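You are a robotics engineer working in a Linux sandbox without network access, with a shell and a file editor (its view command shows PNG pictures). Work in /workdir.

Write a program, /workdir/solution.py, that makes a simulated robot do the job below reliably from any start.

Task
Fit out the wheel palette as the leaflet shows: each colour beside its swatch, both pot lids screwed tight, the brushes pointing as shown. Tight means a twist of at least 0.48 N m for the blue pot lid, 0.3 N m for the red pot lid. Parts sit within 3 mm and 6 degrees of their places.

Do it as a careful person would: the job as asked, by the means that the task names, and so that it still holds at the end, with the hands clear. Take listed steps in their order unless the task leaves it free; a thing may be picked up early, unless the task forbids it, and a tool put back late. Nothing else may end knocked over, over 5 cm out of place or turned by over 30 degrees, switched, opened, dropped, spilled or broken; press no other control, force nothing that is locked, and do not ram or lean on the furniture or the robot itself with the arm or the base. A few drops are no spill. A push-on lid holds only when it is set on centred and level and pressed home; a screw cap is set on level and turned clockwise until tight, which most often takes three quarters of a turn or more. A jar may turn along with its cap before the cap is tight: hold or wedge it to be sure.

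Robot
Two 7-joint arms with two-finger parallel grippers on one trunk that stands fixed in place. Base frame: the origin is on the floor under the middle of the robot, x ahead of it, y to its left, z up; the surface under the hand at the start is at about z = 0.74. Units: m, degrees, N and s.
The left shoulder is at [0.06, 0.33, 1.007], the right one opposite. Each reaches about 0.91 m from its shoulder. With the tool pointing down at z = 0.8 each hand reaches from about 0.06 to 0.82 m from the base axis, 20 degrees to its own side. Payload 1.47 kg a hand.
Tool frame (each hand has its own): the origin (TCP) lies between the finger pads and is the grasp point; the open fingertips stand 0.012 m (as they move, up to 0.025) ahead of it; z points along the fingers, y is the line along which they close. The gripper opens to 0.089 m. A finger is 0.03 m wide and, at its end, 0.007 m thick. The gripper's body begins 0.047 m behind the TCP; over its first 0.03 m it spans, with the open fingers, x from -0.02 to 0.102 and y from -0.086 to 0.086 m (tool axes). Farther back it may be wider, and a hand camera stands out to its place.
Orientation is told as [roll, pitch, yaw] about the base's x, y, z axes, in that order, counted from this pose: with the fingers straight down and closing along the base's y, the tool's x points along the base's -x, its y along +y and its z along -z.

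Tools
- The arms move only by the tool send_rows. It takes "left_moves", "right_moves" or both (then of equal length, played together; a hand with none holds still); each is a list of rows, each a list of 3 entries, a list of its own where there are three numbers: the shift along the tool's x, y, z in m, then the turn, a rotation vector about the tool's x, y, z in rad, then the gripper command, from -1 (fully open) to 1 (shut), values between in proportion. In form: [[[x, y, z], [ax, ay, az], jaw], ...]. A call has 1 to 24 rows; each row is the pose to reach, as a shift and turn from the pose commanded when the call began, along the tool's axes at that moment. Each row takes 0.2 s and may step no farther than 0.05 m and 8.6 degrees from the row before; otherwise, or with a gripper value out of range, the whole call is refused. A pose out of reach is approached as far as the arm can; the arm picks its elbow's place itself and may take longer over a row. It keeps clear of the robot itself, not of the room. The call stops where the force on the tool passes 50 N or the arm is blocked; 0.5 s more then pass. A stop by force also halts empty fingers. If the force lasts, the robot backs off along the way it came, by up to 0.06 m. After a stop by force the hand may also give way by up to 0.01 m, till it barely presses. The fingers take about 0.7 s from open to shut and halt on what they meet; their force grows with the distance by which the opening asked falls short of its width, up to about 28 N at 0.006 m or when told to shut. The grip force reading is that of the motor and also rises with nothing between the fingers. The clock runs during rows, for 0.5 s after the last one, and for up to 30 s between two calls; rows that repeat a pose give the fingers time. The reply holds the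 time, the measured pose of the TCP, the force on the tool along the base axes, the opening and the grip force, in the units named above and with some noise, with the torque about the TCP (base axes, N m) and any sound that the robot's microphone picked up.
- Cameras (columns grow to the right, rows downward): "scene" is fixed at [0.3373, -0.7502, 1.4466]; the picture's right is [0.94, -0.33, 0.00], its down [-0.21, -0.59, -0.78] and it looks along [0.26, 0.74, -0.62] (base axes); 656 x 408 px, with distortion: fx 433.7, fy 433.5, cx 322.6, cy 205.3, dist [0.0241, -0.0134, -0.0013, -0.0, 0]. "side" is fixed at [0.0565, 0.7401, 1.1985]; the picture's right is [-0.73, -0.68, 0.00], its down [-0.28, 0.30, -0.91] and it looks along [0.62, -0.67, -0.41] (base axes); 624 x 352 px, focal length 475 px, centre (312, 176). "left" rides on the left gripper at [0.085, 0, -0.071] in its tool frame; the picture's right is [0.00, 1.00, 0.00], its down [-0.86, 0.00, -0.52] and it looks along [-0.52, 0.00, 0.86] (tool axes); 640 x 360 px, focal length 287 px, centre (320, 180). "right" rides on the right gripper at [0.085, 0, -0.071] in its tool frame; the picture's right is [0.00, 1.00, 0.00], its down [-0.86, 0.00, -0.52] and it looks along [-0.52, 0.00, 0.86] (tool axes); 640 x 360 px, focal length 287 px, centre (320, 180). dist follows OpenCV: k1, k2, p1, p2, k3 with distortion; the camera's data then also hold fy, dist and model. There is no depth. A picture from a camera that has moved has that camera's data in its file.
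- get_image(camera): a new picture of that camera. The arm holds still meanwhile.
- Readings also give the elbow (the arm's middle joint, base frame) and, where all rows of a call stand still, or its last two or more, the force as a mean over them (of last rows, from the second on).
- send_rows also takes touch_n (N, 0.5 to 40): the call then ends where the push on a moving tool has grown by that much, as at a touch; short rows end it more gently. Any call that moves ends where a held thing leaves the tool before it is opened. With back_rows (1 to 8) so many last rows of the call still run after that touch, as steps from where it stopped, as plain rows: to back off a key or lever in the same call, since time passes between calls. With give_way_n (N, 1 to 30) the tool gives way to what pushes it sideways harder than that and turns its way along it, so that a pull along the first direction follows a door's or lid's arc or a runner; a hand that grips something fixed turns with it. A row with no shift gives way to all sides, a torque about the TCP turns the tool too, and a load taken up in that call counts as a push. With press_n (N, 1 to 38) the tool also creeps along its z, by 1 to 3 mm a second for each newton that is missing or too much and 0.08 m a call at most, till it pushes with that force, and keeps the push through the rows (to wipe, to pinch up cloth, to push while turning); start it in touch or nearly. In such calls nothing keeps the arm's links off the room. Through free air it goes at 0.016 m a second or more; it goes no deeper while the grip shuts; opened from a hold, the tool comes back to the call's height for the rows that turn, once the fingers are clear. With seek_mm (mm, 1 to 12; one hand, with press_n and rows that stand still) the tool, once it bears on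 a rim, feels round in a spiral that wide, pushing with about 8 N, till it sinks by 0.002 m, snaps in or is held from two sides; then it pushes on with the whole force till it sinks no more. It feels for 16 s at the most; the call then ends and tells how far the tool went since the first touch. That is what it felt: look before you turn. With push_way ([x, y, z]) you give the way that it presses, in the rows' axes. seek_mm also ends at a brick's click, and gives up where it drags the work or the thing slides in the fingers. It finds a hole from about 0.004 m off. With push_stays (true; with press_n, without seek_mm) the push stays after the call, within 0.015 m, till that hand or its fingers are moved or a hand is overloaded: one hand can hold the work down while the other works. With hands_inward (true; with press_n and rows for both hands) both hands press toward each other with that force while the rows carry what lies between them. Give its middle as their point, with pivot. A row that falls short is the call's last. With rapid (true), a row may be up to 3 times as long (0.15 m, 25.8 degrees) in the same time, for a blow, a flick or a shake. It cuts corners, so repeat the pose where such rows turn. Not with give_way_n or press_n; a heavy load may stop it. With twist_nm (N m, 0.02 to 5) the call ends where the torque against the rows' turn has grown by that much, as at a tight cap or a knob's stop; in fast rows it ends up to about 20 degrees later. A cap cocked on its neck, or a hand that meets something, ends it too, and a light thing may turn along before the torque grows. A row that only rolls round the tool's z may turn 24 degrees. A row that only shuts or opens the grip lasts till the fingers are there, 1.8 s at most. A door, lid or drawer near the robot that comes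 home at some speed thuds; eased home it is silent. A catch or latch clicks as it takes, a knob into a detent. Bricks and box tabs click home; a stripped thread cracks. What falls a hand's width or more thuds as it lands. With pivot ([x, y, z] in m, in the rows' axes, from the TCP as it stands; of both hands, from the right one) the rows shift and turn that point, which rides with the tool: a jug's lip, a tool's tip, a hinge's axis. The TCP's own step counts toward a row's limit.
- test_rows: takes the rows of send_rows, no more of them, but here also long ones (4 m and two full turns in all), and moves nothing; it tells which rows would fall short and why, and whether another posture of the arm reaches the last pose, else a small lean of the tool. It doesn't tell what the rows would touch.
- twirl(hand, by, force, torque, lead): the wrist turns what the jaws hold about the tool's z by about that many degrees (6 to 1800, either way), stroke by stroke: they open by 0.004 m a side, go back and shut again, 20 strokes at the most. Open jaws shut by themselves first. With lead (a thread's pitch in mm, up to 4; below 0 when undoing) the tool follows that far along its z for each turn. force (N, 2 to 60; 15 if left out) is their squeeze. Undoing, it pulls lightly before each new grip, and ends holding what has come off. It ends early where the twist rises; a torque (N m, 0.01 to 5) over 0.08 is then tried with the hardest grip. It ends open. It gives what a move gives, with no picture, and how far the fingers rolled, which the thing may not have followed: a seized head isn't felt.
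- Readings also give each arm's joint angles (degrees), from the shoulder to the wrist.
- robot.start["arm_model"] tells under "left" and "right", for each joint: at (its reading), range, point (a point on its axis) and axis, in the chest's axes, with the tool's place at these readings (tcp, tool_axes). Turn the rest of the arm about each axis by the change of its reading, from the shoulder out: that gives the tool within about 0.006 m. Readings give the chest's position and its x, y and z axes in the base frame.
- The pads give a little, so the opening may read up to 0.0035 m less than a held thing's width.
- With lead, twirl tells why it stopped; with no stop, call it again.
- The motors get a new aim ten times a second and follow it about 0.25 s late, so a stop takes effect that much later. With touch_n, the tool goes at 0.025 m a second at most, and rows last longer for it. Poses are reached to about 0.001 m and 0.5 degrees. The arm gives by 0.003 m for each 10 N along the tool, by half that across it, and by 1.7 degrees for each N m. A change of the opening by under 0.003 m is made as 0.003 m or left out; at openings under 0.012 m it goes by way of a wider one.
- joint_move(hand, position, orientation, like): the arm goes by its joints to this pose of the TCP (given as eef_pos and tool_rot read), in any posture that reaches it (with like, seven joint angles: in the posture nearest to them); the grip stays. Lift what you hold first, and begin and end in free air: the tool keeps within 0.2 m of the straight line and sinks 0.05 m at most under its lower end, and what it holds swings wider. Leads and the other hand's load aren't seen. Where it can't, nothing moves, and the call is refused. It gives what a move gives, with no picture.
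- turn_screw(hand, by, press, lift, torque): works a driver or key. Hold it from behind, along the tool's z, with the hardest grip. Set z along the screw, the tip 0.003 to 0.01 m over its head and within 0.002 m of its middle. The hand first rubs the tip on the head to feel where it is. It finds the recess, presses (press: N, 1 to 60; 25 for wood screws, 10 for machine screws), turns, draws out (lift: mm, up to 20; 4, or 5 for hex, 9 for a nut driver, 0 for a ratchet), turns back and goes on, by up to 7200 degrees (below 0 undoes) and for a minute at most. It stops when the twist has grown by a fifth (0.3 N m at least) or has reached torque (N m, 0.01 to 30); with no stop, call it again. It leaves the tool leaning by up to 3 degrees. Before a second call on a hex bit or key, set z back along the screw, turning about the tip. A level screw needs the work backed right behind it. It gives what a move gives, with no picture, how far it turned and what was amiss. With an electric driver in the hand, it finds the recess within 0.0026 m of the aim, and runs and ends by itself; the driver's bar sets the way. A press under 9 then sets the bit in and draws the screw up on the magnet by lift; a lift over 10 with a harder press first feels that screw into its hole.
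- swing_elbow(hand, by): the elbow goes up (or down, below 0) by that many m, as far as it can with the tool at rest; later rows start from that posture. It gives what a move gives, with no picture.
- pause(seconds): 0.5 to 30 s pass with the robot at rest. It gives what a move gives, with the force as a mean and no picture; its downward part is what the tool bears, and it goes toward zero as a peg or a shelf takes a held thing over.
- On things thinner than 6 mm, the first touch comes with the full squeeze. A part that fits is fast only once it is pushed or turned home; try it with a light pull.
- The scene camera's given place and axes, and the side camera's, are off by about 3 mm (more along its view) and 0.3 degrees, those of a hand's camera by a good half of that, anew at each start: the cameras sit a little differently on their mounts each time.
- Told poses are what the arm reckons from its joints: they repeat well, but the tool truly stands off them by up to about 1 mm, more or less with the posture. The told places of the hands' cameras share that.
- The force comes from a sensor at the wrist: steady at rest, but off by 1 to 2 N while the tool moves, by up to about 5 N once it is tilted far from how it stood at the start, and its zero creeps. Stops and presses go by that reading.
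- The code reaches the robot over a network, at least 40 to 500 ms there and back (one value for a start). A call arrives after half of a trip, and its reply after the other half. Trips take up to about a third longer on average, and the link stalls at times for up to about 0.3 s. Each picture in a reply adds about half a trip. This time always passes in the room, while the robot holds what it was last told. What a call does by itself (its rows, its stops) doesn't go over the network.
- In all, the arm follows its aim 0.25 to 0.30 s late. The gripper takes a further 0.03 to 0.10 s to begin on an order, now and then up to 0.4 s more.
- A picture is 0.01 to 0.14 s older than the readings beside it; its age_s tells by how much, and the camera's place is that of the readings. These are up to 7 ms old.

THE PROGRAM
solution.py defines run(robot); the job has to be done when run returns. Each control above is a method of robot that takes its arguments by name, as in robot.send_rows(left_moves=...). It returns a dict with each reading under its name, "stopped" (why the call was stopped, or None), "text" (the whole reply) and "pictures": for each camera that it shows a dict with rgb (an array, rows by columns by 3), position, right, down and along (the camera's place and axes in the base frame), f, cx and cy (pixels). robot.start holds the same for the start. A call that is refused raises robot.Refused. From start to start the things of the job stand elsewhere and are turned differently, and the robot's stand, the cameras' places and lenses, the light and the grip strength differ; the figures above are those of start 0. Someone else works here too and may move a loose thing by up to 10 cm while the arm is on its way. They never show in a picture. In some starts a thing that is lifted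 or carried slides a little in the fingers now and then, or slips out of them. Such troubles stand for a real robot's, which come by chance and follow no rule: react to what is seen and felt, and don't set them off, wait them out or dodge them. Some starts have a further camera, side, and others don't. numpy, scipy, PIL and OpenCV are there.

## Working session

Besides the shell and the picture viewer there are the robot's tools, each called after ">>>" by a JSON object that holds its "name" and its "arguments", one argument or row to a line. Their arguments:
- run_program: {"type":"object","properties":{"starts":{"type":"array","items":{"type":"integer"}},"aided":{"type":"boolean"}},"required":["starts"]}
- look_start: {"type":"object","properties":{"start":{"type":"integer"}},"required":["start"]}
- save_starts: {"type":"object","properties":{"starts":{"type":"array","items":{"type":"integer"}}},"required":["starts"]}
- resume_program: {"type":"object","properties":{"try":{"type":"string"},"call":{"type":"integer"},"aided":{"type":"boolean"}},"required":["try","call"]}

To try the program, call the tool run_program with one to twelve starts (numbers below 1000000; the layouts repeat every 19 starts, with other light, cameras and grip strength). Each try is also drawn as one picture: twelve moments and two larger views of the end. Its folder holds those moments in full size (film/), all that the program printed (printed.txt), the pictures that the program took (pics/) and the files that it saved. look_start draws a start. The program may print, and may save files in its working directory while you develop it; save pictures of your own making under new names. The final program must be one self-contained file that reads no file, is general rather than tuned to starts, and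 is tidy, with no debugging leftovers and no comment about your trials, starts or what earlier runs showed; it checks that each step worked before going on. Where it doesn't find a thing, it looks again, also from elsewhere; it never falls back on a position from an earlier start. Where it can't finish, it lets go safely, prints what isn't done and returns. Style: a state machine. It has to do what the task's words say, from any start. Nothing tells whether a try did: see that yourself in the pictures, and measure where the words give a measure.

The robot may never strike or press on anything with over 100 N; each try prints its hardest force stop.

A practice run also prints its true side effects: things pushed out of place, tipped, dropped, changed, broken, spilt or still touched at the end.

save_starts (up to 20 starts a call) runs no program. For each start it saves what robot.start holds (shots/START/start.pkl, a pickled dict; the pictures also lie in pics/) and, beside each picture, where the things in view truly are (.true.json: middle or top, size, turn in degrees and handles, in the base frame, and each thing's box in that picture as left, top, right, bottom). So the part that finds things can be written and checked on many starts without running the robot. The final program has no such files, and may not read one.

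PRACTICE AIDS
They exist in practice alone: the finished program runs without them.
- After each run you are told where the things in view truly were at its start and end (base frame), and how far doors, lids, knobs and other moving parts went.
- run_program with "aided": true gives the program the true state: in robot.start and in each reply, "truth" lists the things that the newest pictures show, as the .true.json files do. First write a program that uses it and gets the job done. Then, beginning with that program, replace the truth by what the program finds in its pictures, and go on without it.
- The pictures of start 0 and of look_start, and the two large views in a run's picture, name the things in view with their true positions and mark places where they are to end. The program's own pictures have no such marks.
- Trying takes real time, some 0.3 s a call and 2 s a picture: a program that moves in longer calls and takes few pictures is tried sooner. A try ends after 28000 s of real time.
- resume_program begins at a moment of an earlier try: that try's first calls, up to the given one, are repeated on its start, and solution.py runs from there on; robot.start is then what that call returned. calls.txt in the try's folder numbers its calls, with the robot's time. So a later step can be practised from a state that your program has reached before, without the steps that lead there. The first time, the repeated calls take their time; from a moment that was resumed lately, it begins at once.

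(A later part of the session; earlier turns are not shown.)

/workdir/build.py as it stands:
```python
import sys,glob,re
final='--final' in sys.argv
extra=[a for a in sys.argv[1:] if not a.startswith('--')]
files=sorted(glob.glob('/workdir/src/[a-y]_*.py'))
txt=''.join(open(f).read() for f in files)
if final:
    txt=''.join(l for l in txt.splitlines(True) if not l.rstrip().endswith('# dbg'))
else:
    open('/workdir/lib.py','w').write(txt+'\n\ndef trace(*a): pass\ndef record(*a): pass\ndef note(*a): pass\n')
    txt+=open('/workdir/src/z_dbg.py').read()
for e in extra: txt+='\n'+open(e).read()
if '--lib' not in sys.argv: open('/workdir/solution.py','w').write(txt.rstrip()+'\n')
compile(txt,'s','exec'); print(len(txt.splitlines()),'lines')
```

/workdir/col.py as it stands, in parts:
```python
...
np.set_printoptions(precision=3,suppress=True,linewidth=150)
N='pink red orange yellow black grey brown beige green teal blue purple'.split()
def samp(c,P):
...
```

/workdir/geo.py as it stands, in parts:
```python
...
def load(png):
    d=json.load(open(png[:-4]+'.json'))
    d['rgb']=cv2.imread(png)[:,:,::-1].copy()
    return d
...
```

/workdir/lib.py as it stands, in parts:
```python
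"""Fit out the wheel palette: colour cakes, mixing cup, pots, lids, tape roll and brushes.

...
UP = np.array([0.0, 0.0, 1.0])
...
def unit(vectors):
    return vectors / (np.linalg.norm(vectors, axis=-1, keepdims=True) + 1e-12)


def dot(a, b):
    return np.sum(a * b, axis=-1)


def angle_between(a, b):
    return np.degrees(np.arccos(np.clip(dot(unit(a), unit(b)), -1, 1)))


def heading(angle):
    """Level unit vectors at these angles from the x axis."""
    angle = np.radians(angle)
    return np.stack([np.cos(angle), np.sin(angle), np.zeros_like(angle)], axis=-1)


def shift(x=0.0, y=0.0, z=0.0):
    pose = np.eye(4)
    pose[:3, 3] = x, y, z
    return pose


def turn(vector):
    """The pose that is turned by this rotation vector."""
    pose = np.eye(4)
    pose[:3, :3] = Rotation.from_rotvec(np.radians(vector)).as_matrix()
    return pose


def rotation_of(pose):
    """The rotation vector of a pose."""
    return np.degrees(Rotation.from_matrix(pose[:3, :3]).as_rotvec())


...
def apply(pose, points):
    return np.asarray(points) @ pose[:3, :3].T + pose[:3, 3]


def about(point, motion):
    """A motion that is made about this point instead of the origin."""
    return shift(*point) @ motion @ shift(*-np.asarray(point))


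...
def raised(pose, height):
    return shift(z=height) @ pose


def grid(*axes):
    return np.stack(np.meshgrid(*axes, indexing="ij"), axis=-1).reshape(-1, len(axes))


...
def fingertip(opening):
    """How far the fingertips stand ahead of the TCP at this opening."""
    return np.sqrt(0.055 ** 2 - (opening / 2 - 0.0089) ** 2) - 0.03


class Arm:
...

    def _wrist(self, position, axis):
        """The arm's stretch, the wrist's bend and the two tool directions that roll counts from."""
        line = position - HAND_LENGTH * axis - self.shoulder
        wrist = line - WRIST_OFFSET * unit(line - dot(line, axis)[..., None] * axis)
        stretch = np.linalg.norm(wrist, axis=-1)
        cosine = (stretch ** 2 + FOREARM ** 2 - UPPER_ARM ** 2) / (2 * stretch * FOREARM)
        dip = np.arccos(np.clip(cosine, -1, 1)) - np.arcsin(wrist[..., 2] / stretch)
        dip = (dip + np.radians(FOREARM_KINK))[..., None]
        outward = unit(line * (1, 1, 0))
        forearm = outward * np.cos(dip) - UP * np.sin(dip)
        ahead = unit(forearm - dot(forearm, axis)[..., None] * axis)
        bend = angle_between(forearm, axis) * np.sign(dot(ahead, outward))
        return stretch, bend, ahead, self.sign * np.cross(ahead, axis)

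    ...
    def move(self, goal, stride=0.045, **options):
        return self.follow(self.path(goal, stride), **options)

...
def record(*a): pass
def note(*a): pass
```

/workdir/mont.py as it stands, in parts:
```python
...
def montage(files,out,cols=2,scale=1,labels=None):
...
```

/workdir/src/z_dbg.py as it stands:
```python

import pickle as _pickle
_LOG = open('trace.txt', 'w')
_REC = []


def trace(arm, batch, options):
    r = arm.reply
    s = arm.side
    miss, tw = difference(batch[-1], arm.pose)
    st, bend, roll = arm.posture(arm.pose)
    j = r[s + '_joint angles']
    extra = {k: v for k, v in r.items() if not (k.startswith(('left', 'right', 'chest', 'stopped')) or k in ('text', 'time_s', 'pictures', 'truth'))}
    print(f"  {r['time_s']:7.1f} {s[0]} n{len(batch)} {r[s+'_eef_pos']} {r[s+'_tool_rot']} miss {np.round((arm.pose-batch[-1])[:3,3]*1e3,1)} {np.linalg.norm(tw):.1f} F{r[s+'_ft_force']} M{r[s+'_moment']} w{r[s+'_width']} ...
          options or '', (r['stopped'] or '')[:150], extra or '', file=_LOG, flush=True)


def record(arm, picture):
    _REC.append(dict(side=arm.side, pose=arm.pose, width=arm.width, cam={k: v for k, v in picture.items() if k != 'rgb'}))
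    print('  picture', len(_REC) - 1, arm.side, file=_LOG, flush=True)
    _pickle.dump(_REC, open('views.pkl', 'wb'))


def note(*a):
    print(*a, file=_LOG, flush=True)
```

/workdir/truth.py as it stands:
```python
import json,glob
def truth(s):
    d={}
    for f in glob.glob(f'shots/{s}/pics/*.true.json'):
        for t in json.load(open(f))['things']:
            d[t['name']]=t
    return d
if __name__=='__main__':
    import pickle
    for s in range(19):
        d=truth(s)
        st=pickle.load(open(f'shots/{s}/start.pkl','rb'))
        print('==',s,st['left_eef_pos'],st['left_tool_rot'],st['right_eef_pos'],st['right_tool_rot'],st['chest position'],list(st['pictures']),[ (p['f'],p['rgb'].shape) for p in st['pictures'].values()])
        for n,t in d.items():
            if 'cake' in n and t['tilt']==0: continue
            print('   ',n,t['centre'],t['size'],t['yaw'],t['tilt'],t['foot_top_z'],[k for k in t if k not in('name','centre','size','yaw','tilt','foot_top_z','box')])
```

View /workdir/v/m.png

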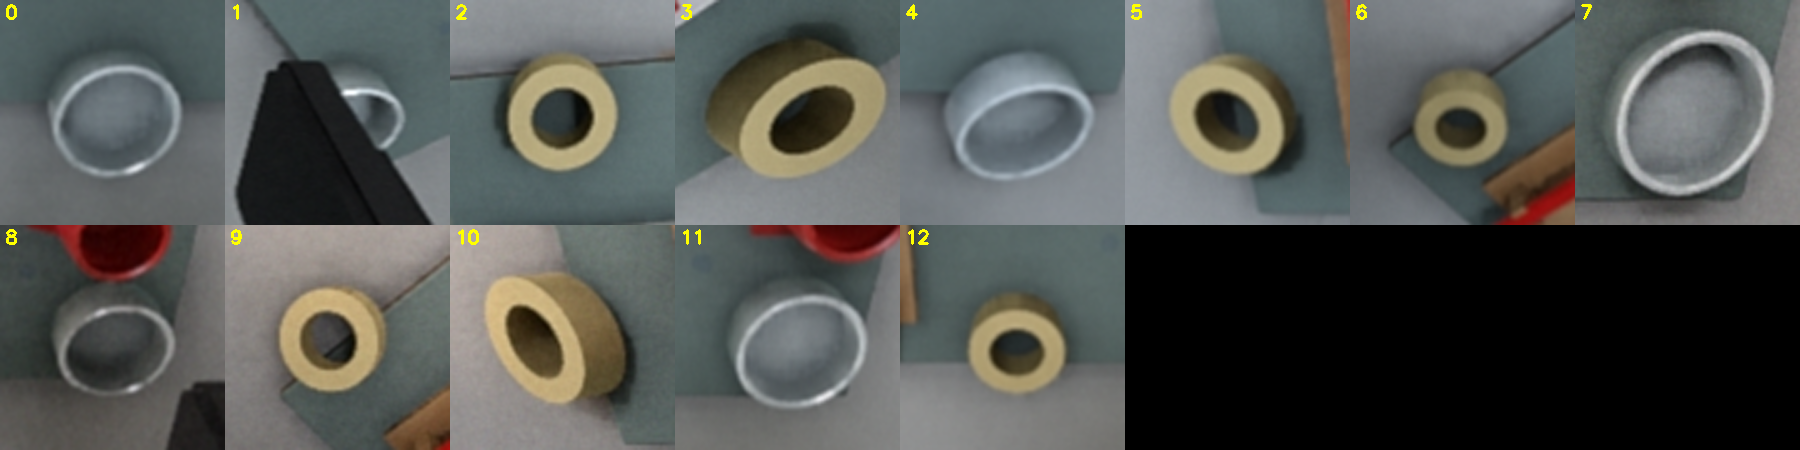

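```bash
cd /workdir; cat > src/b_kit.py <<'EOF'
# ---------------------------------------------------------------------------- the kit

TABLE_TOP, MAT_THICKNESS, PLATE_THICKNESS = 0.74, 0.008, 0.014
MAT_HALF, PLATE_HALF = (0.155, 0.4), (0.165, 0.109)

# Colours as a camera sees them, with the table as white.
MAT_COLOUR = (0.65, 0.746, 0.73)
COLOURS = {
    "pink": (1.22, 0.67, 0.95), "red": (1.06, 0.27, 0.265), "orange": (1.22, 0.64, 0.22),
    "yellow": (1.32, 1.13, 0.19), "black": (0.23, 0.22, 0.24), "grey": (0.82, 0.84, 0.89),
    "brown": (0.535, 0.315, 0.24), "beige": (1.075, 0.905, 0.6), "green": (0.28, 0.77, 0.3),
    "teal": (0.21, 0.95, 1.0), "blue": (0.245, 0.39, 1.04), "purple": (0.63, 0.33, 0.86),
}
POT_COLOURS = {"red": (0.95, 0.23, 0.23), "blue": (0.22, 0.42, 0.95)}

# The palette's frame lies on its plate: x runs toward the clips, y toward the blue socket.
HUB = np.array([-0.058, 0.0, 0.0])
WHEEL = {name: 30.0 * k for k, name in enumerate(COLOURS)}
WELLS = {name: HUB + 0.083 * heading(angle) for name, angle in WHEEL.items()}
SOCKETS = {"red": (0.078, -0.072, 0.0), "blue": (0.078, 0.072, 0.0)}
SOCKET_HALF, SOCKET_HEIGHT = 0.02725, 0.008
PEG = (0.078, 0.0, 0.0)
CLIP_ROWS, CLIP_PLACES = {"red": 0.126, "black": 0.152}, (0.02, -0.06)

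TIGHT = {"red": 0.3, "blue": 0.48}
THREAD_PITCH, LID_LOOSE, LID_HOME = 0.003, 0.041, 0.037


def circle(radius, z=0.0, count=36):
    return radius * heading(np.arange(count) * 360 / count) + z * UP


def rectangle(half_x, half_y, z=0.0):
    return np.array([(half_x, half_y, z), (-half_x, half_y, z), (-half_x, -half_y, z), (half_x, -half_y, z)])


def line_edge(start, end, spacing=0.002):
    """An edge: rows of point, tangent and a flag for 'brighter on the left'."""
    start, end = np.asarray(start, float), np.asarray(end, float)
    count = max(2, round(np.linalg.norm(end - start) / spacing))
    points = start + np.outer((np.arange(count) + 0.5) / count, end - start)
    return np.column_stack([points, np.tile(unit(end - start), (count, 1)), np.zeros(count)])


def arc_edge(radius, z, bright=0, first=0.0, last=360.0, centre=0.0):
    count = max(3, round(np.radians(last - first) * radius / 0.0022))
    angles = first + (last - first) * (np.arange(count) + 0.5) / count
    points = centre + radius * heading(angles) + z * UP
    return np.column_stack([points, heading(angles + 90), np.full(count, bright)])


def box_edges(half, low, high, eye, centre=0.0, spacing=0.002):
    """The silhouette of a flat box: the foot of walls that face the eye, the top of the others."""
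    corners = rectangle(*half) + centre
    edges = []
    for start, end in zip(corners, np.roll(corners, -1, axis=0)):
        z = low if dot(np.cross(end - start, UP), eye - start) > 0 else high
        edges.append(line_edge(start + z * UP, end + z * UP, spacing))
    return np.vstack(edges)


def mat_edges(eye):
    return box_edges(MAT_HALF, -MAT_THICKNESS, 0.0, eye, spacing=0.008)


def palette_edges(eye):
    edges = [box_edges((SOCKET_HALF,) * 2, 0.0, SOCKET_HEIGHT, eye, centre) for centre in SOCKETS.values()]
    for angle in WHEEL.values():
        sides = angle - 12.9, angle + 12.9
        edges += [arc_edge(radius, 0.0, 0, sides[0] + 2, sides[1] - 2, HUB) for radius in (0.038, 0.0625)]
        edges += [line_edge(HUB + 0.04 * heading(side), HUB + 0.061 * heading(side), 0.003) for side in sides]
    return np.vstack(edges)


@dataclass(eq=False)
class Shape:
    """A body of revolution about its z axis, possibly on a square foot."""
    profile: list             # (z, radius) from bottom to top
    rims: list                # (z, radius, bright) circles that show as edges
    skin: np.ndarray          # points at which its colour shows
    grips: tuple              # where the fingertips may reach: heights, or depths past a lying axis
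    grip_width: float
    foot: tuple = None        # half width and height of the square foot
    lying: bool = False       # it rests and is fitted with its axis level

    def __post_init__(self):
        self.z, self.r = np.transpose(self.profile)
        self.radius = self.r.max()
        self.middle = UP * (self.z[0] + self.z[-1]) / 2
        self.hull = np.vstack([circle(r, z, 20) for z, r in self.profile])
        if self.foot:
            half, height = self.foot
            self.hull = np.vstack([self.hull, rectangle(half, half), rectangle(half, half, height)])

    def edges(self, eye):
        """The edges that an eye at this place may see."""
        edges = [arc_edge(r, z, bright) for z, r, bright in self.rims]
        bearing, distance = np.degrees(np.arctan2(eye[1], eye[0])), np.hypot(*eye[:2])
        for (z0, r0), (z1, r1) in zip(self.profile, self.profile[1:]):
            if z1 - z0 > 0.004 and distance > r0:
                spread = np.degrees(np.arccos(r0 / distance))
                for side in heading(bearing + np.array([spread, -spread])):
                    edges.append(line_edge(r0 * side + z0 * UP, r1 * side + z1 * UP))
        if self.foot:
            edges.append(box_edges((self.foot[0],) * 2, 0.0, self.foot[1], eye))
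        return np.vstack(edges)

    def contains(self, points):
        x, y, z = np.moveaxis(points, -1, 0)
        inside = np.hypot(x, y) < np.interp(z, self.z, self.r, 0, 0) - 0.0002
        if self.foot:
            inside |= (np.maximum(abs(x), abs(y)) < self.foot[0] - 0.0002) & (z < self.foot[1])
        return inside & (z < self.z[-1] - 0.0002)


CAKE = Shape([(0, 0.015), (0.016, 0.015)], [(0, 0.015, 0), (0.016, 0.015, 0)],
             circle(0.008, 0.014, 16), (0.008, 0.0095, 0.011), 0.03)
CUP = Shape([(0, 0.027), (0.022, 0.027)], [(0, 0.027, 0), (0.0212, 0.027, 1), (0.0215, 0.0243, -1)],
            circle(0.014, 0.003, 16), (0.009, 0.012, 0.015), 0.054)
TAPE = Shape([(0, 0.0205), (0.018, 0.0205)], [(0, 0.0205, 0), (0.018, 0.0205, 0), (0.018, 0.012, 0)],
             circle(0.0162, 0.018, 16), (0.007, 0.0095, 0.012), 0.041)
POT = Shape([(0, 0.021), (0.034, 0.021), (0.0341, 0.0195), (0.045, 0.0195)],
            [(0.045, 0.0195, 0), (0.045, 0.0165, 0)],
            circle(0.014, 0.02, 16), (0.018, 0.023), 0.042, foot=(0.024, 0.004))
LID = Shape([(0, 0.0233), (0.0125, 0.0233)], [(0, 0.0233, 0), (0.0125, 0.0233, 0)],
            circle(0.012, 0.012, 16), (0.0028, 0.0045, 0.0065), 0.047)
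BRUSH = Shape([(-0.09, 0.003), (-0.075, 0.005), (0.035, 0.005), (0.045, 0.0036), (0.0685, 0.0034), (0.09, 0.001)],
              [(-0.09, 0.003, 0), (0.045, 0.0036, 0), (0.0685, 0.0034, 0)],
              np.outer(np.linspace(-0.07, 0.03, 16), UP), (0.007, 0.0035), 0.01, lying=True)
BRUSH_GRIP = -0.012


@dataclass(eq=False)
class Part:
    name: str
    step: int                 # its step on the leaflet
    shape: Shape
    colour: tuple
    place: np.ndarray         # its pose on the palette
    depth: float              # how far it sinks from the rim of its seat to that pose
    torque: float = 0.0       # the twist that makes a lid tight
    pose: np.ndarray = None   # where it was last seen, or None
    views: list = field(default_factory=list)   # pictures since it last moved
    done: bool = False
    attempts: int = 0

    @property
    def middle(self):
        return apply(self.pose, self.shape.middle)


def kit():
    """All parts with their steps, as the leaflet shows them."""
    steps = {2: "pink red orange yellow", 3: "green teal blue purple", 4: "black grey brown beige"}
    parts = [Part(f"{name} cake", step, CAKE, COLOURS[name], shift(*WELLS[name]), 0.0055)
             for step, names in steps.items() for name in names.split()]
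    parts.append(Part("mixing cup", 5, CUP, (0.85, 0.89, 0.93), shift(*HUB), 0.0045))
    for name, colour in POT_COLOURS.items():
        socket = shift(*SOCKETS[name])
        parts.append(Part(f"{name} pot", 6, POT, colour, socket, SOCKET_HEIGHT))
        parts.append(Part(f"{name} lid", 7, LID, colour, raised(socket, LID_LOOSE), 0.004, TIGHT[name]))
    parts.append(Part("tape roll", 8, TAPE, (1.135, 1.03, 0.74), shift(*PEG), 0.02))
    for name, row in CLIP_ROWS.items():
        place = shift(row, 0.0, 0.016) @ turn((-90, 0, 0))
        parts.append(Part(f"{name} brush", 9, BRUSH, COLOURS[name], place, 0.008))
    return parts


class Relief:
    """A height map, drawn from (height, outline) prisms."""
    ORIGIN, SIZE, CELL = np.array([0.1, -0.9]), (1000, 1700), 0.001

    def __init__(self, floor, prisms):
        self.cells = np.full(self.SIZE, floor, np.float32)
        for height, outline in sorted(prisms, key=lambda prism: prism[0]):
            corners = np.round((outline[:, :2] - self.ORIGIN)[:, ::-1] / self.CELL * 16).astype(np.int32)
            cv2.fillConvexPoly(self.cells, cv2.convexHull(corners), float(height), shift=4)

    def height(self, points, margin=0.0):
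        """The greatest height within the margin of each point."""
        index = np.round((points[..., :2] - self.ORIGIN) / self.CELL).astype(int)
        index = np.clip(index, 0, np.subtract(self.SIZE, 1))
        cells, span = self.cells, round(margin / self.CELL)
        if span and index.size:
            flat = index.reshape(-1, 2)
            low, high = np.maximum(flat.min(axis=0) - span, 0), flat.max(axis=0) + span + 1
            kernel = cv2.getStructuringElement(cv2.MORPH_ELLIPSE, (2 * span + 1,) * 2)
            cells, index = cv2.dilate(cells[low[0]:high[0], low[1]:high[1]], kernel), index - low
        return cells[index[..., 0], index[..., 1]]


class World:
    """What is known about the table: mat, palette, brush rest and parts."""

    def __init__(self):
        self.palette = self.mat = None
        self.rests = []
        self.parts = kit()

    @property
    def table(self):
        if self.palette is None:
            return TABLE_TOP
        return self.palette[2, 3] - PLATE_THICKNESS - MAT_THICKNESS

    def goal(self, part):
        return self.palette @ part.place

    def relief(self, without=None, bare=False):
        """The height map without one part or, if bare, without any."""
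        prisms = []

        def add(pose, outline):
            points = apply(pose, outline)
            prisms.append((points[:, 2].max(), points))

        if self.mat is not None:
            add(self.mat, rectangle(*MAT_HALF))
            for back in np.arange(0.0, 0.16, 0.01):     # the leaflet leans back behind the mat
                add(self.mat @ shift(MAT_HALF[0] + 0.03 + back), rectangle(0.01, 0.22, 0.02 + 1.9 * back))
        if self.palette is not None:
            add(self.palette, rectangle(*PLATE_HALF))
            add(self.palette, HUB + circle(0.0303, 0.005))
            add(self.palette, PEG + circle(0.0112, 0.02))
            for centre in WELLS.values():
                add(self.palette, centre + circle(0.0184, 0.006))
            for centre in SOCKETS.values():
                add(self.palette, centre + rectangle(SOCKET_HALF, SOCKET_HALF, SOCKET_HEIGHT))
            for centre in grid(list(CLIP_ROWS.values()), CLIP_PLACES, [0.0]):
                add(self.palette, centre + rectangle(0.0086, 0.004, 0.02))
        for rest in self.rests:
            add(rest, rectangle(0.024, 0.06, -0.018) + (0, -0.02, 0))
            for along in CLIP_PLACES:
                add(rest, rectangle(0.012, 0.005, 0.004) + (0, along, 0))
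        for part in [] if bare else self.parts:
            if part is not without and part.pose is not None:
                add(part.pose, part.shape.hull)
        return Relief(self.table, prisms)

EOF
cat > src/c_vision.py <<'EOF'

# ---------------------------------------------------------------------------- vision

LOCKED = 1e-7
MOUNT_SPREAD = np.array([0.002] * 3 + [0.2] * 3)
MARCH = np.geomspace(0.001, 0.08, 20)


class Lens:
    """What is learnt about a hand camera: the error of its mount and its colour cast."""

    def __init__(self):
        self.mount = np.eye(4)
        self.cast = None


class View:
    """A hand camera's picture, with the table as white and the fingers masked."""

    def __init__(self, picture, lens, tool, width):
        self.lens, self.tool = lens, tool
        self.told = shift(*picture["position"])
        axes = np.column_stack([picture["right"], picture["down"], picture["along"]])
        self.told[:3, :3] = Rotation.from_matrix(axes).as_matrix()
        self.focal, self.centre = picture["f"], np.array([picture["cx"], picture["cy"]]) - 0.5

        rgb = picture["rgb"].astype(np.float32)
        grey = rgb.mean(axis=2)
        low, high = np.percentile(grey, (60, 90))
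        white = np.median(rgb[(grey >= low) & (grey <= high)], axis=0)
        if lens.cast is None:
            lens.cast = white / white.mean()
        self.image = rgb / (lens.cast * white.mean())
        tones = np.log(cv2.GaussianBlur(self.image, (0, 0), 0.7) + 0.12)
        self.slopes = [cv2.Sobel(tones, -1, 1 - k, k, scale=0.125) for k in (0, 1)]

        self.clear = np.zeros(grey.shape, np.uint8)
        self.clear[3:-3, 3:-3] = 1
        for side in (-1, 1):
            for section in ([(0, 0), (0.008, 0), (0.012, 0.036), (0, 0.036)],
                            [(0, 0.03), (0.012, 0.03), (0.04, 0.06), (0.05, 0.08), (-0.004, 0.08), (-0.004, 0.06)]):
                corners = [(x, side * (width / 2 + out), fingertip(width) - back)
                           for x in (-0.016, 0.016) for out, back in section]
                outline = cv2.convexHull(np.round(self.project(apply(tool, corners))).astype(np.int32))
                cv2.fillConvexPoly(self.clear, outline, 0)
        self.clear = cv2.erode(self.clear, np.ones((7, 7), np.uint8)).astype(np.float32)

    @property
    def camera(self):
        return self.told @ self.lens.mount

    @property
    def eye(self):
        return self.camera[:3, 3]

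    def project(self, points):
        local = apply(np.linalg.inv(self.camera), points)
        return self.focal * local[..., :2] / np.maximum(local[..., 2:], 1e-3) + self.centre

    @staticmethod
    def sample(image, pixels):
        pixels = np.atleast_2d(pixels).astype(np.float32)
        flat = pixels.ndim == 2
        values = cv2.remap(image, pixels[None] if flat else pixels, None, cv2.INTER_LINEAR)
        return values[0] if flat else values

    def shows(self, points):
        return self.sample(self.clear, self.project(points)) > 0.99

    def outline(self, edges_for, pose, relief, contains=None):
        """Those of a model's edges that nothing hides from this camera."""
        eye = apply(np.linalg.inv(pose), self.eye)
        edges = edges_for(eye)
        sight = edges[:, None, :3] + unit(eye - edges[:, :3])[:, None] * MARCH[:, None]
        world = apply(pose, sight)
        hidden = relief.height(world) > world[..., 2] + 0.0015
        if contains:
            hidden |= contains(sight)
        return edges[~hidden.any(axis=1) & self.shows(apply(pose, edges[:, :3]))]

    def match(self, edges, pose, reach):
        """Look across each model edge, up to `reach` pixels, for an edge in the picture.

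        Gives the model's points, their gradients (pixels across the edge for each metre
        that they move), the offsets found in pixels and how distinct those edges are.
        """
        points, tangents = apply(pose, edges[:, :3]), edges[:, 3:6] @ pose[:3, :3].T
        pixels = self.project(points)
        along = unit(self.project(points + 1e-5 * tangents) - pixels)
        across = along[:, ::-1] * (1, -1)
        gradients = dot(self.project(points[:, None] + 1e-5 * np.eye(3)) - pixels[:, None], across[:, None]) / 1e-5

        offsets = np.arange(-reach - 0.5, reach + 0.6, 0.5)
        probes = pixels[:, None] + offsets[:, None] * across[:, None]
        slope = sum(self.sample(self.slopes[k], probes) * across[:, k, None, None] for k in (0, 1))
        strength = np.sqrt(np.mean(slope ** 2, axis=2)) * (edges[:, 6:] * slope.sum(axis=2) >= 0)
        before, here, after = strength[:, :-2], strength[:, 1:-1], strength[:, 2:]
        distinct = here ** 2 / (here ** 2 + 0.03 ** 2) * (here > before) * (here >= after)
        merit = distinct * here ** 0.3 * np.exp(-0.7 * (offsets[1:-1] / reach) ** 2)
        best = np.arange(len(edges)), merit.argmax(axis=1)
        between = 0.25 * (after - before) / np.maximum(2 * here - before - after, 1e-6)
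        return points, gradients, offsets[1:-1][best[1]] + np.clip(between[best], -0.25, 0.25), distinct[best]


def moments(gradients, levers):
    """Rows that take a shift and a turn in degrees to the pixels by which the edges move."""
    return np.hstack([gradients, np.radians(np.cross(levers, gradients))])


def trust(offsets, distinct, reach):
    """Robust weights of matched edges."""
    return distinct / (1 + (offsets / (0.3 * reach)) ** 2) / reach ** 2


def support(offsets, distinct):
    """The share of an outline that the picture bears out."""
    return float(np.mean(distinct * np.exp(-0.5 * (offsets / 0.9) ** 2))) if len(offsets) else 0.0


def fit(edges_for, pose, views, relief, spread, reaches, contains=None, middle=(0, 0, 0), axes=np.eye(4)):
    """Fit a model's edges to the pictures; gives its pose and the support for it.

    `spread` is how far the pose may be off, as shifts along and turns about `axes`.
    """
    anchor = shift(*apply(pose, middle))
    anchor[:3, :3] = axes[:3, :3]
    relative, change = np.linalg.inv(anchor) @ pose, np.zeros(6)
    stiffness = np.diag(np.asarray(spread, float) ** -2.0)
    for count, reach in enumerate(reaches):
        if count % 3 == 0:
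            outlines = [(view, view.outline(edges_for, pose, relief, contains)) for view in views]
            outlines = [(view, edges) for view, edges in outlines if len(edges) > 8]
        if not outlines:
            return pose, 0.0
        matches = [view.match(edges, pose, reach) for view, edges in outlines]
        points, gradients, offsets, distinct = map(np.concatenate, zip(*matches))
        rows = moments(gradients @ axes[:3, :3], (points - apply(pose, middle)) @ axes[:3, :3])
        step = np.zeros(6)
        for _ in range(3):
            weighted = rows.T * trust(offsets - rows @ step, distinct, reach)
            step = np.linalg.solve(weighted @ rows + stiffness, weighted @ offsets - stiffness @ change)
        change += step
        pose = anchor @ shift(*change[:3]) @ turn(change[3:]) @ relative
    return pose, support(offsets - rows @ step, distinct)


def calibrate(palette, views, relief):
    """Fit the palette's pose and the mounts of both cameras together."""
    lenses = list(dict.fromkeys(view.lens for view in views))
    spread = np.concatenate([(0.02, 0.02, 0.001, LOCKED, LOCKED, 5)] + [MOUNT_SPREAD] * len(lenses))
    stiffness, start, change = np.diag(spread ** -2.0), palette, np.zeros(len(spread))
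    for reach in (5, 4, 3, 2, 2, 1.5, 1.5, 1.5):
        normal, pull, supports = stiffness.copy(), -stiffness @ change, []
        for view in views:
            edges = view.outline(palette_edges, palette, relief)
            if len(edges) < 30:
                continue
            points, gradients, offsets, distinct = view.match(edges, palette, reach)
            rows, column = np.zeros((len(points), len(spread))), 6 + 6 * lenses.index(view.lens)
            rows[:, :6] = moments(gradients, points - palette[:3, 3])
            own = view.camera[:3, :3]
            rows[:, column:column + 6] = -moments(gradients @ own, (points - view.eye) @ own)
            weighted = rows.T * trust(offsets, distinct, reach)
            information, demand = weighted @ rows, weighted @ offsets
            # The arm stands a little off its told pose, differently in each picture.
            own = slice(column, column + 6)
            wobble = np.diag(np.repeat([0.0004, 0.05], 3) ** -2.0)
            absorbed = information[:, own] @ np.linalg.inv(information[own, own] + wobble)
            normal += information - absorbed @ information[own]
            pull += demand - absorbed @ demand[own]
            supports.append(support(offsets, distinct))
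        change += np.linalg.solve(normal, pull)
        palette = shift(*change[:3]) @ about(start[:3, 3], turn(change[3:6])) @ start
        for lens, error in zip(lenses, change[6:].reshape(-1, 6)):
            lens.mount = shift(*error[:3]) @ turn(error[3:])
    return palette, np.median(supports or [0.0])


def colour_distance(colours, colour):
    """How far seen colours are from a known one, in spreads; light may vary much more than hue."""
    hue = angle_between(colours + 0.02, np.add(colour, 0.02))
    light = np.log((np.linalg.norm(colours, axis=-1) + 0.02) / np.linalg.norm(colour))
    return np.hypot(hue / (3.5 + 0.12 * angle_between(np.asarray(colour), np.ones(3))), (light + 0.1) / 0.35)


def likeness(colours, colour):
    return np.exp(-0.5 * (colour_distance(colours, colour) / 1.5) ** 2).astype(np.float32)


class Mosaic:
    """The pictures joined into one map of a level plane."""
    CELL = 0.002

    def __init__(self, views, z):
        xs, ys = np.arange(0.2, 0.96, self.CELL), np.arange(-0.8, 0.62, self.CELL)
        self.points = grid(xs, ys, [z]).reshape(len(xs), len(ys), 3)
        total, weights = np.zeros(self.points.shape), np.full(self.points.shape[:2], 1e-9)
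        for view in views:
            pixels, distance = view.project(self.points), np.linalg.norm(view.eye - self.points, axis=2)
            inside = view.sample(cv2.blur(view.clear, (15, 15)) * view.clear, pixels)
            weight = inside ** 4 * ((view.eye[2] - z) / distance) ** 8 * (0.3 / distance) ** 4
            total += weight[..., None] * view.sample(view.image, pixels)
            weights += weight
        self.seen = weights > 1e-4
        self.image = np.where(self.seen[..., None], total / weights[..., None], 1).astype(np.float32)

    def mean(self, values, offsets):
        """For each cell, the mean of the values at these offsets from it."""
        cells = np.round(offsets[:, :2] / self.CELL).astype(int)
        span = abs(cells).max()
        kernel = np.zeros((2 * span + 1,) * 2, np.float32)
        np.add.at(kernel, tuple((cells + span).T), 1 / len(cells))
        return cv2.filter2D(values, -1, kernel)

    def best_pose(self, score_at, yaws):
        """The level pose that scores highest, given a map of scores for each yaw."""
        score, yaw = max(((score_at(turn(UP * yaw)), yaw) for yaw in yaws), key=lambda pair: pair[0].max())
        return shift(*self.points.reshape(-1, 3)[score.argmax()]) @ turn(UP * yaw), float(score.max())

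    def peaks(self, score, count):
        """The cells of the highest local maxima."""
        cells = np.argwhere((score == cv2.dilate(score, np.ones((13, 13), np.uint8))) & (score > 0.01) & self.seen)
        return [tuple(cell) for cell in cells[np.argsort(-score[tuple(cells.T)])[:count]]]


def find_palette(views, z):
    """A rough pose of the palette from the order of its swatches, or None."""
    mosaic = Mosaic(views, z)
    maps = {name: cv2.blur(likeness(mosaic.image, colour), (5, 5)) for name, colour in COLOURS.items()}

    def score_at(spin):
        steps = {name: np.round(apply(spin, 0.05 * heading(angle))[:2] / mosaic.CELL).astype(int)
                 for name, angle in WHEEL.items()}
        return sum(np.roll(maps[name], -step, axis=(0, 1)) for name, step in steps.items()) / len(maps)

    pose, score = mosaic.best_pose(score_at, np.arange(0, 360, 4))
    note('palette score', score)  # dbg
    return pose @ shift(*-HUB) if score > 0.3 else None


def find_mat(views, z, relief):
    """The mat's pose, or None."""
    mosaic = Mosaic(views, z)
    green = np.log(mosaic.image[..., 1] + 0.05) - np.log(mosaic.image[..., 0] + 0.05)
    green, border = np.clip(green, -0.05, 0.2), mat_edges(UP)
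    inward = 0.008 * np.cross(UP, border[:, 3:6])

    def score_at(spin):
        return (mosaic.mean(green, apply(spin, border[:, :3] + inward))
                - mosaic.mean(green, apply(spin, border[:, :3] - inward)))

    pose, score = mosaic.best_pose(score_at, np.arange(-12, 13, 2))
    pose, quality = fit(mat_edges, pose, views, relief, (0.01, 0.01, LOCKED, LOCKED, LOCKED, 2), (8, 6, 4, 3, 2))
    note('mat', score, quality)  # dbg
    return pose if score > 0.025 else None

EOF
cat > ds.py <<'EOF'
import pickle,glob,cv2,numpy as np
from lib import *
from truth import truth
np.set_printoptions(precision=4,suppress=True,linewidth=200)
RUNS={int(r.split('start')[1]):r for r in glob.glob('runs/01[01]_start*')}
def views_of(run,idx=None,lenses=None):
    rec=pickle.load(open(run+'/views.pkl','rb'))
    f=sorted([x for x in glob.glob(run+'/pics/*.png') if '/000_' not in x],key=lambda x:int(x.split('/')[-1].split('_')[0]))
    lenses=lenses or {'left':Lens(),'right':Lens()}
    out=[]
    for k in (range(len(rec)) if idx is None else idx):
        r=rec[k]; p=dict(r['cam'],rgb=cv2.imread(f[k])[:,:,::-1].copy())
        v=View(p,lenses[r['side']],r['pose'],r['width']); v.k=k; v.side=r['side']; out.append(v)
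    return out
def bgr(im,g=150): return np.clip(im[...,::-1]*g,0,255).astype(np.uint8).copy()
def yaw(p): return np.degrees(np.arctan2(p[1,0],p[0,0]))
EOF
python build.py --lib; cat > t1.py <<'EOF'
from ds import *
import time,mont
ims=[]
for s,run in sorted(RUNS.items()):
    V=views_of(run,[4,12,0,1,2,3,5,6,7,8,9,10,11,13,14,15]); W=World(); T=truth(s)
    t=time.time(); p=find_palette(V[:2],0.762); t1=time.time()-t
    W.palette=p; p2,q=calibrate(p,V,W.relief()); W.palette=p2; t2=time.time()-t
    W.mat=find_mat(V,W.table+0.008,W.relief()); t3=time.time()-t
    print(s,T['wheel palette']['centre'],p[:3,3],round(yaw(p),1),p2[:3,3],round(yaw(p2),2),round(q,2),'mat',W.mat[:2,3],round(yaw(W.mat),1),'t %.1f %.1f %.1f'%(t1,t2,t3))
    for v in V[:2]: print('     ',v.lens.mount[:3,3]*1e3,rotation_of(v.lens.mount),v.lens.cast)
    pickle.dump((W.palette,W.mat,[v.lens for v in V[:2]]),open(f'v/cal{s}.pkl','wb'))
    if s in(2,13,20,23):
        m=Mosaic(V,0.757); ims.append(bgr(m.image)[::-1,::-1])
mont.montage(ims,'v/m.png',cols=2)
EOF
sed -i 's/def note(\*a): pass/def note(*a):\\n    if VERBOSE: print(*a)\\nVERBOSE=[]/' build.py; python build.py --lib; sed -i '1a import lib; lib.VERBOSE.append(1)' t1.py; python t1.py
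```

```text
745 lines
745 lines
palette score 0.8874446749687195
mat 0.10609501600265503 0.3786400903693002
0 [0.623, 0.0, 0.765] [0.622 0.002 0.762] -92.0 [0.6219 0.0012 0.762 ] -91.47 0.44 mat [0.5999 0.0047] 0.0 t 0.5 1.0 1.8
      [-0.575  -0.9525 -1.039 ] [-0.0163  0.0822 -0.1488] [0.9766 1.0047 1.0187]
      [-0.3698 -0.3291  0.3621] [0.0078 0.0764 0.2125] [0.978  1.0044 1.0176]
palette score 0.9200963377952576
mat 0.10249807685613632 0.43450167792634364
2 [0.62, -0.197, 0.765] [ 0.622 -0.198  0.762] -88.0 [ 0.6211 -0.1966  0.7632] -89.23 0.69 mat [ 0.5963 -0.1916] 0.4 t 0.4 0.9 1.9
      [ 0.0866 -0.7362  4.1778] [-0.0165  0.0576 -0.1652] [0.975  0.9981 1.0269]
      [1.0471 0.9597 1.7577] [ 0.1629 -0.0021  0.2216] [1.0134 0.9933 0.9933]
palette score 0.8843498229980469
mat 0.0932978019118309 0.4059020374918535
8 [0.648, -0.041, 0.765] [ 0.646 -0.036  0.762] 88.0 [ 0.6467 -0.0379  0.7623] 87.44 0.45 mat [ 0.6015 -0.0481] 0.0 t 0.4 0.9 1.7
      [ 0.833  -0.4943 -0.3939] [-0.137  -0.0271  0.0704] [0.9452 1.     1.0548]
      [ 0.0735 -0.9476  0.8974] [ 0.0115  0.0965 -0.1584] [0.9645 1.0044 1.031 ]
palette score 0.871560275554657
mat 0.10531948506832123 0.31384142079170674
11 [0.673, 0.0, 0.765] [0.668 0.002 0.762] -92.0 [0.6693 0.0017 0.762 ] -91.73 0.46 mat [ 0.6524 -0.0057] 0.0 t 0.4 1.0 1.9
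      [ 0.953  -0.7985 -0.4009] [-0.0434 -0.023   0.1018] [1.0358 1.0168 0.9474]
      [ 0.3282 -1.1458 -0.7581] [-0.146  -0.1561 -0.1167] [1.0145 1.0015 0.984 ]
palette score 0.9023293852806091
mat 0.0954231321811676 0.27669638522637957
12 [0.673, -0.15, 0.765] [ 0.672 -0.148  0.762] -92.0 [ 0.6715 -0.1498  0.7623] -91.43 0.45 mat [ 0.6494 -0.1537] 0.1 t 0.5 1.0 2.0
      [0.3134 0.203  0.8504] [-0.0071 -0.0388  0.014 ] [0.9566 1.0022 1.0412]
      [-0.6233 -0.9339  0.0138] [-0.0807  0.0305  0.1352] [0.9577 0.9958 1.0465]
palette score 0.9245848655700684
mat 0.1071203351020813 0.39863390489060624
13 [0.623, -0.1, 0.765] [ 0.62  -0.098  0.762] -88.0 [ 0.6211 -0.0988  0.7618] -88.86 0.42 mat [ 0.598  -0.0961] -0.1 t 0.5 1.0 1.9
      [ 0.1062  0.4549 -0.4968] [-0.0987  0.0425 -0.1117] [1.0088 0.9956 0.9956]
      [ 0.5533 -0.4325 -0.2535] [-0.0975  0.0062  0.1122] [1.0371 0.9902 0.9727]
palette score 0.9162470698356628
mat 0.0888630673289299 0.3319798219745374
16 [0.596, -0.115, 0.765] [ 0.5941 -0.114   0.762 ] -176.0 [ 0.5958 -0.1151  0.7624] -175.52 0.73 mat [ 0.5993 -0.0985] -0.1 t 0.5 0.9 1.8
      [ 0.6885 -0.1884  2.6211] [ 0.1304 -0.043   0.092 ] [0.9668 0.9953 1.0379]
      [-0.2977 -0.1912 -1.1337] [-0.039   0.0674 -0.0902] [0.9522 0.9981 1.0497]
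palette score 0.8526113629341125
mat 0.12071016430854797 0.3923168492088546
17 [0.673, -0.05, 0.765] [ 0.67  -0.048  0.762] -92.0 [ 0.6712 -0.0496  0.762 ] -91.32 0.51 mat [ 0.6509 -0.0555] -0.3 t 0.4 0.9 1.8
      [ 0.949  -0.0278  0.4651] [ 0.0254 -0.0171  0.0109] [0.9975 1.005  0.9975]
      [ 0.9107  0.4891 -0.1034] [-0.1065  0.0347 -0.0894] [0.9693 1.0061 1.0245]
palette score 0.8947550654411316
mat 0.11603397876024246 0.366457276371653
20 [0.623, -0.05, 0.765] [ 0.622 -0.048  0.762] -92.0 [ 0.6225 -0.0489  0.7616] -90.94 0.47 mat [ 0.6006 -0.0544] -0.1 t 0.4 0.9 1.8
      [ 0.7529 -0.6494 -0.2067] [-0.0272  0.0233 -0.1676] [0.987 1.    1.013]
      [-2.0932  0.1405 -2.0265] [0.0193 0.1836 0.279 ] [1.018  0.9978 0.9843]
palette score 0.942363977432251
mat 0.09546033293008804 0.3383719240194317
23 [0.623, -0.2, 0.765] [ 0.624 -0.196  0.762] -92.0 [ 0.6234 -0.1973  0.7617] -91.72 0.35 mat [ 0.5992 -0.2033] 0.1 t 0.4 0.9 1.8
      [-1.2464  0.4126 -0.3526] [0.0604 0.2374 0.2128] [1.0016 0.9969 1.0016]
      [ 0.0277  0.4853 -0.6735] [ 0.152  -0.1261 -0.0172] [1.0233 0.991  0.9856]
palette score 0.8971865177154541
mat 0.10201684385538101 0.32045662438951245
28 [0.625, -0.105, 0.765] [ 0.618 -0.104  0.762] -92.0 [ 0.6191 -0.1045  0.7622] -92.03 0.34 mat [ 0.6022 -0.1127] -0.0 t 0.4 0.8 1.5
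      [-0.2565 -0.1305  0.3342] [ 0.0249  0.0902 -0.0265] [0.9701 1.0149 1.0149]
      [ 0.2026 -0.0288  0.5038] [ 0.055  -0.0235  0.0003] [1.0262 0.9839 0.9899]
palette score 0.8665721416473389
mat 0.11240526288747787 0.2827524193581635
44 [0.626, 0.008, 0.765] [0.622 0.01  0.762] -92.0 [0.6229 0.0098 0.7618] -91.49 0.43 mat [0.6058 0.0037] -0.4 t 0.4 0.9 1.8
      [ 0.5188 -0.8128 -2.2384] [ 0.0471 -0.091   0.2068] [0.9728 0.995  1.0322]
      [ 1.5709 -0.3595  0.616 ] [-0.0767 -0.0267 -0.0739] [1.0179 0.9844 0.9978]
```

View /workdir/v/m.png

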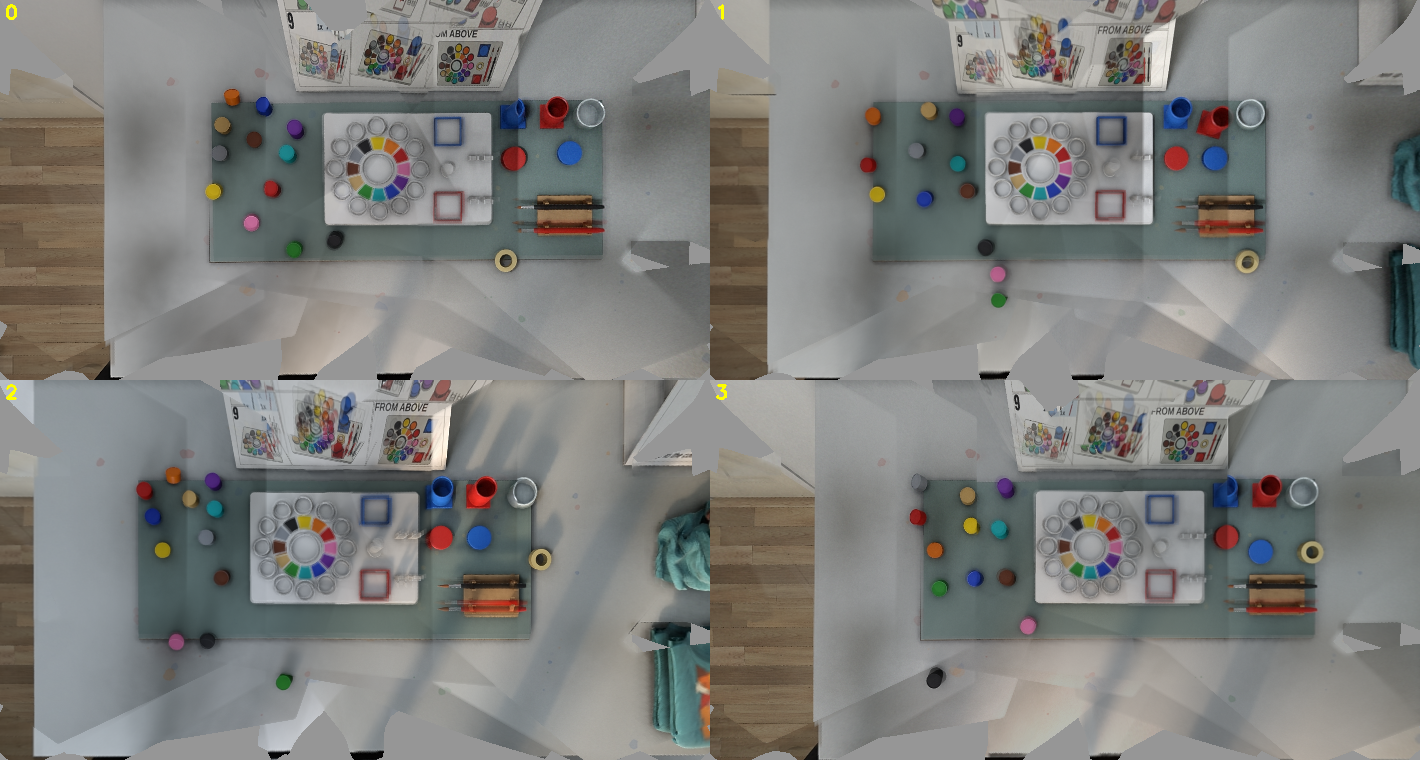

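```bash
cd /workdir; python - <<'EOF'
import re
p='src/b_kit.py'; s=open(p).read()
s=s.replace('''def line_edge(start, end, spacing=0.002):
    """An edge: rows of point, tangent and a flag for 'brighter on the left'."""''','''def line_edge(start, end, bright=0, spacing=0.002):
    """An edge: rows of point, tangent and its brighter side (1 left, -1 right, 0 unknown)."""''')
s=s.replace("(count, 1)), np.zeros(count)])","(count, 1)), np.full(count, bright)])")
s=s.replace("def box_edges(half, low, high, eye, centre=0.0, spacing=0.002):","def box_edges(half, low, high, eye, centre=0.0, bright=0, spacing=0.002):")
s=s.replace("end + z * UP, spacing))","end + z * UP, bright, spacing))")
s=s.replace('''SOCKET_HEIGHT, eye, centre) for centre in SOCKETS.values()]
    for angle in WHEEL.values():
        sides = angle - 12.9, angle + 12.9
        edges += [arc_edge(radius, 0.0, 0, sides[0] + 2, sides[1] - 2, HUB) for radius in (0.038, 0.0625)]
        edges += [line_edge(HUB + 0.04 * heading(side), HUB + 0.061 * heading(side), 0.003) for side in sides]
''','''SOCKET_HEIGHT, eye, centre, -1) for centre in SOCKETS.values()]
    for angle in WHEEL.values():
        for side, radius in ((1, 0.038), (-1, 0.0625)):
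            border = heading(angle + 12.9 * side)
            edges.append(arc_edge(radius, 0.0, side, angle - 11, angle + 11, HUB))
            edges.append(line_edge(HUB + 0.04 * border, HUB + 0.061 * border, side, 0.003))
''')
open(p,'w').write(s)
EOF
python build.py --lib; sed -i 's/^import lib; lib.VERBOSE.*//' t1.py; python t1.py | grep -v '^      ' ; cat > t2.py <<'EOF'
from ds import *
for s,run in sorted(RUNS.items()):
    pal,mat,ls=pickle.load(open(f'v/cal{s}.pkl','rb'))
    V=views_of(run,lenses=dict(left=ls[0],right=ls[1])); W=World(); W.palette=pal
    rel=W.relief(); out=[]
    C=rectangle(*MAT_HALF)
    for k in range(4):
        def e(eye): 
            a,b=C[k],C[(k+1)%4]
            z=-0.008 if dot(np.cross(b-a,UP),eye-a)>0 else 0
            return line_edge(a+z*UP,b+z*UP,0,0.006)
        sp=[LOCKED]*6; sp[1-k%2]=0.02
        p,q=fit(e,shift(*mat[:3,3]),V,rel,sp,(14,12,10,8,6,4,3,2,2))
        out.append(apply(p,(C[k]+C[(k+1)%4])/2)[1-k%2])
    out=np.array(out); print(s,out,out[0]-out[2],out[3]-out[1],ls[0].mount[:3,3]*1e3,ls[1].mount[:3,3]*1e3)
EOF
python t2.py
```

```text
746 lines
0 [0.623, 0.0, 0.765] [0.622 0.002 0.762] -92.0 [ 0.6234 -0.0005  0.7616] -89.99 0.79 mat [0.5989 0.0031] -0.0 t 0.5 0.9 1.7
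2 [0.62, -0.197, 0.765] [ 0.622 -0.198  0.762] -88.0 [ 0.6206 -0.1965  0.7633] -89.5 0.77 mat [ 0.5963 -0.1933] 0.3 t 0.4 0.8 1.7
8 [0.648, -0.041, 0.765] [ 0.646 -0.036  0.762] 88.0 [ 0.6483 -0.0409  0.7614] 86.21 0.83 mat [ 0.5994 -0.0472] -0.1 t 0.4 0.9 1.8
11 [0.673, 0.0, 0.765] [0.668 0.002 0.762] -92.0 [ 0.673  -0.0001  0.7616] -90.02 0.89 mat [ 0.6515 -0.0055] 0.1 t 0.4 0.9 1.7
12 [0.673, -0.15, 0.765] [ 0.672 -0.148  0.762] -92.0 [ 0.673  -0.1509  0.7624] -90.12 0.71 mat [ 0.6486 -0.1556] -0.1 t 0.4 0.9 1.7
13 [0.623, -0.1, 0.765] [ 0.62  -0.098  0.762] -88.0 [ 0.6226 -0.1001  0.7616] -89.9 0.82 mat [ 0.5976 -0.099 ] 0.0 t 0.4 0.8 1.6
16 [0.596, -0.115, 0.765] [ 0.5941 -0.114   0.762 ] -176.0 [ 0.5959 -0.1152  0.7624] -175.48 0.71 mat [ 0.5994 -0.0986] -0.1 t 0.4 0.8 1.7
17 [0.673, -0.05, 0.765] [ 0.67  -0.048  0.762] -92.0 [ 0.6731 -0.0503  0.7614] -90.1 0.84 mat [ 0.6488 -0.0476] -0.0 t 0.4 0.8 1.7
20 [0.623, -0.05, 0.765] [ 0.622 -0.048  0.762] -92.0 [ 0.6231 -0.05    0.7613] -90.03 0.77 mat [ 0.5999 -0.0553] -0.1 t 0.4 0.8 1.6
23 [0.623, -0.2, 0.765] [ 0.624 -0.196  0.762] -92.0 [ 0.6235 -0.1997  0.7625] -90.09 0.79 mat [ 0.5996 -0.2048] -0.2 t 0.4 0.8 1.6
28 [0.625, -0.105, 0.765] [ 0.618 -0.104  0.762] -92.0 [ 0.6219 -0.1045  0.762 ] -90.43 0.22 mat [ 0.601  -0.1106] 0.1 t 0.4 0.8 1.6
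44 [0.626, 0.008, 0.765] [0.622 0.01  0.762] -92.0 [0.6261 0.0084 0.7611] -90.35 0.75 mat [0.6015 0.0115] -0.3 t 0.4 0.9 1.7
0 [ 0.3945  0.4438 -0.3968  0.7637] 0.7912854508162646 0.31992880985294947 [-0.374  -2.4998 -3.4781] [ 1.8808 -0.2404  0.0383]
2 [ 0.1975  0.4409 -0.5929  0.7598] 0.7903516283810212 0.31896889444052323 [ 0.2503 -0.9472  3.9934] [1.2377 0.0039 1.449 ]
8 [ 0.3449  0.4438 -0.4446  0.7632] 0.7894192159828035 0.31935466776103083 [-0.0371 -0.7467 -4.1018] [-1.3922 -1.3254  0.2508]
11 [ 0.3945  0.4937 -0.3956  0.8129] 0.7900246674259106 0.3192285985047171 [ 1.3883 -1.0232 -4.7291] [ 0.654  -2.5763  0.788 ]
12 [ 0.2438  0.4936 -0.5471  0.8131] 0.7909582383726095 0.31951329983892873 [-0.9279  0.5046  0.1529] [-0.1002 -1.4575  0.9814]
13 [ 0.2947  0.4426 -0.4962  0.7465] 0.7908832629953406 0.3039516403039594 [-0.6269  0.5098 -2.188 ] [ 1.0653 -0.6411  0.0134]
16 [ 0.2947  0.4445 -0.4957  0.7623] 0.7904178654509555 0.31780313398334936 [ 0.6322 -0.2052  2.6565] [-0.2366 -0.2374 -0.9457]
17 [ 0.3445  0.4937 -0.4453  0.8129] 0.7897983599011684 0.3191892206641661 [-0.2134 -1.2091  0.369 ] [ 2.1086  0.6616 -3.5562]
20 [ 0.3446  0.4449 -0.4438  0.7633] 0.7884155447035965 0.3184207022820199 [ 1.1777 -1.8316 -2.1894] [-1.1822 -0.6874 -2.4814]
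23 [ 0.1952  0.4448 -0.5963  0.764 ] 0.7914813518303352 0.3191612245242317 [-0.2501 -0.5288  0.7826] [-1.2837 -2.013  -0.087 ]
28 [ 0.2864  0.4456 -0.4975  0.7647] 0.7838554694796827 0.3190892519572567 [ 0.7624 -0.9221 -1.5685] [ 1.1394 -1.9254 -0.256 ]
44 [ 0.4039  0.447  -0.3866  0.7669] 0.7904995197776601 0.31994815158564605 [ 0.5293 -1.9535 -5.5088] [ 2.0205 -2.6566 -1.5571]
```

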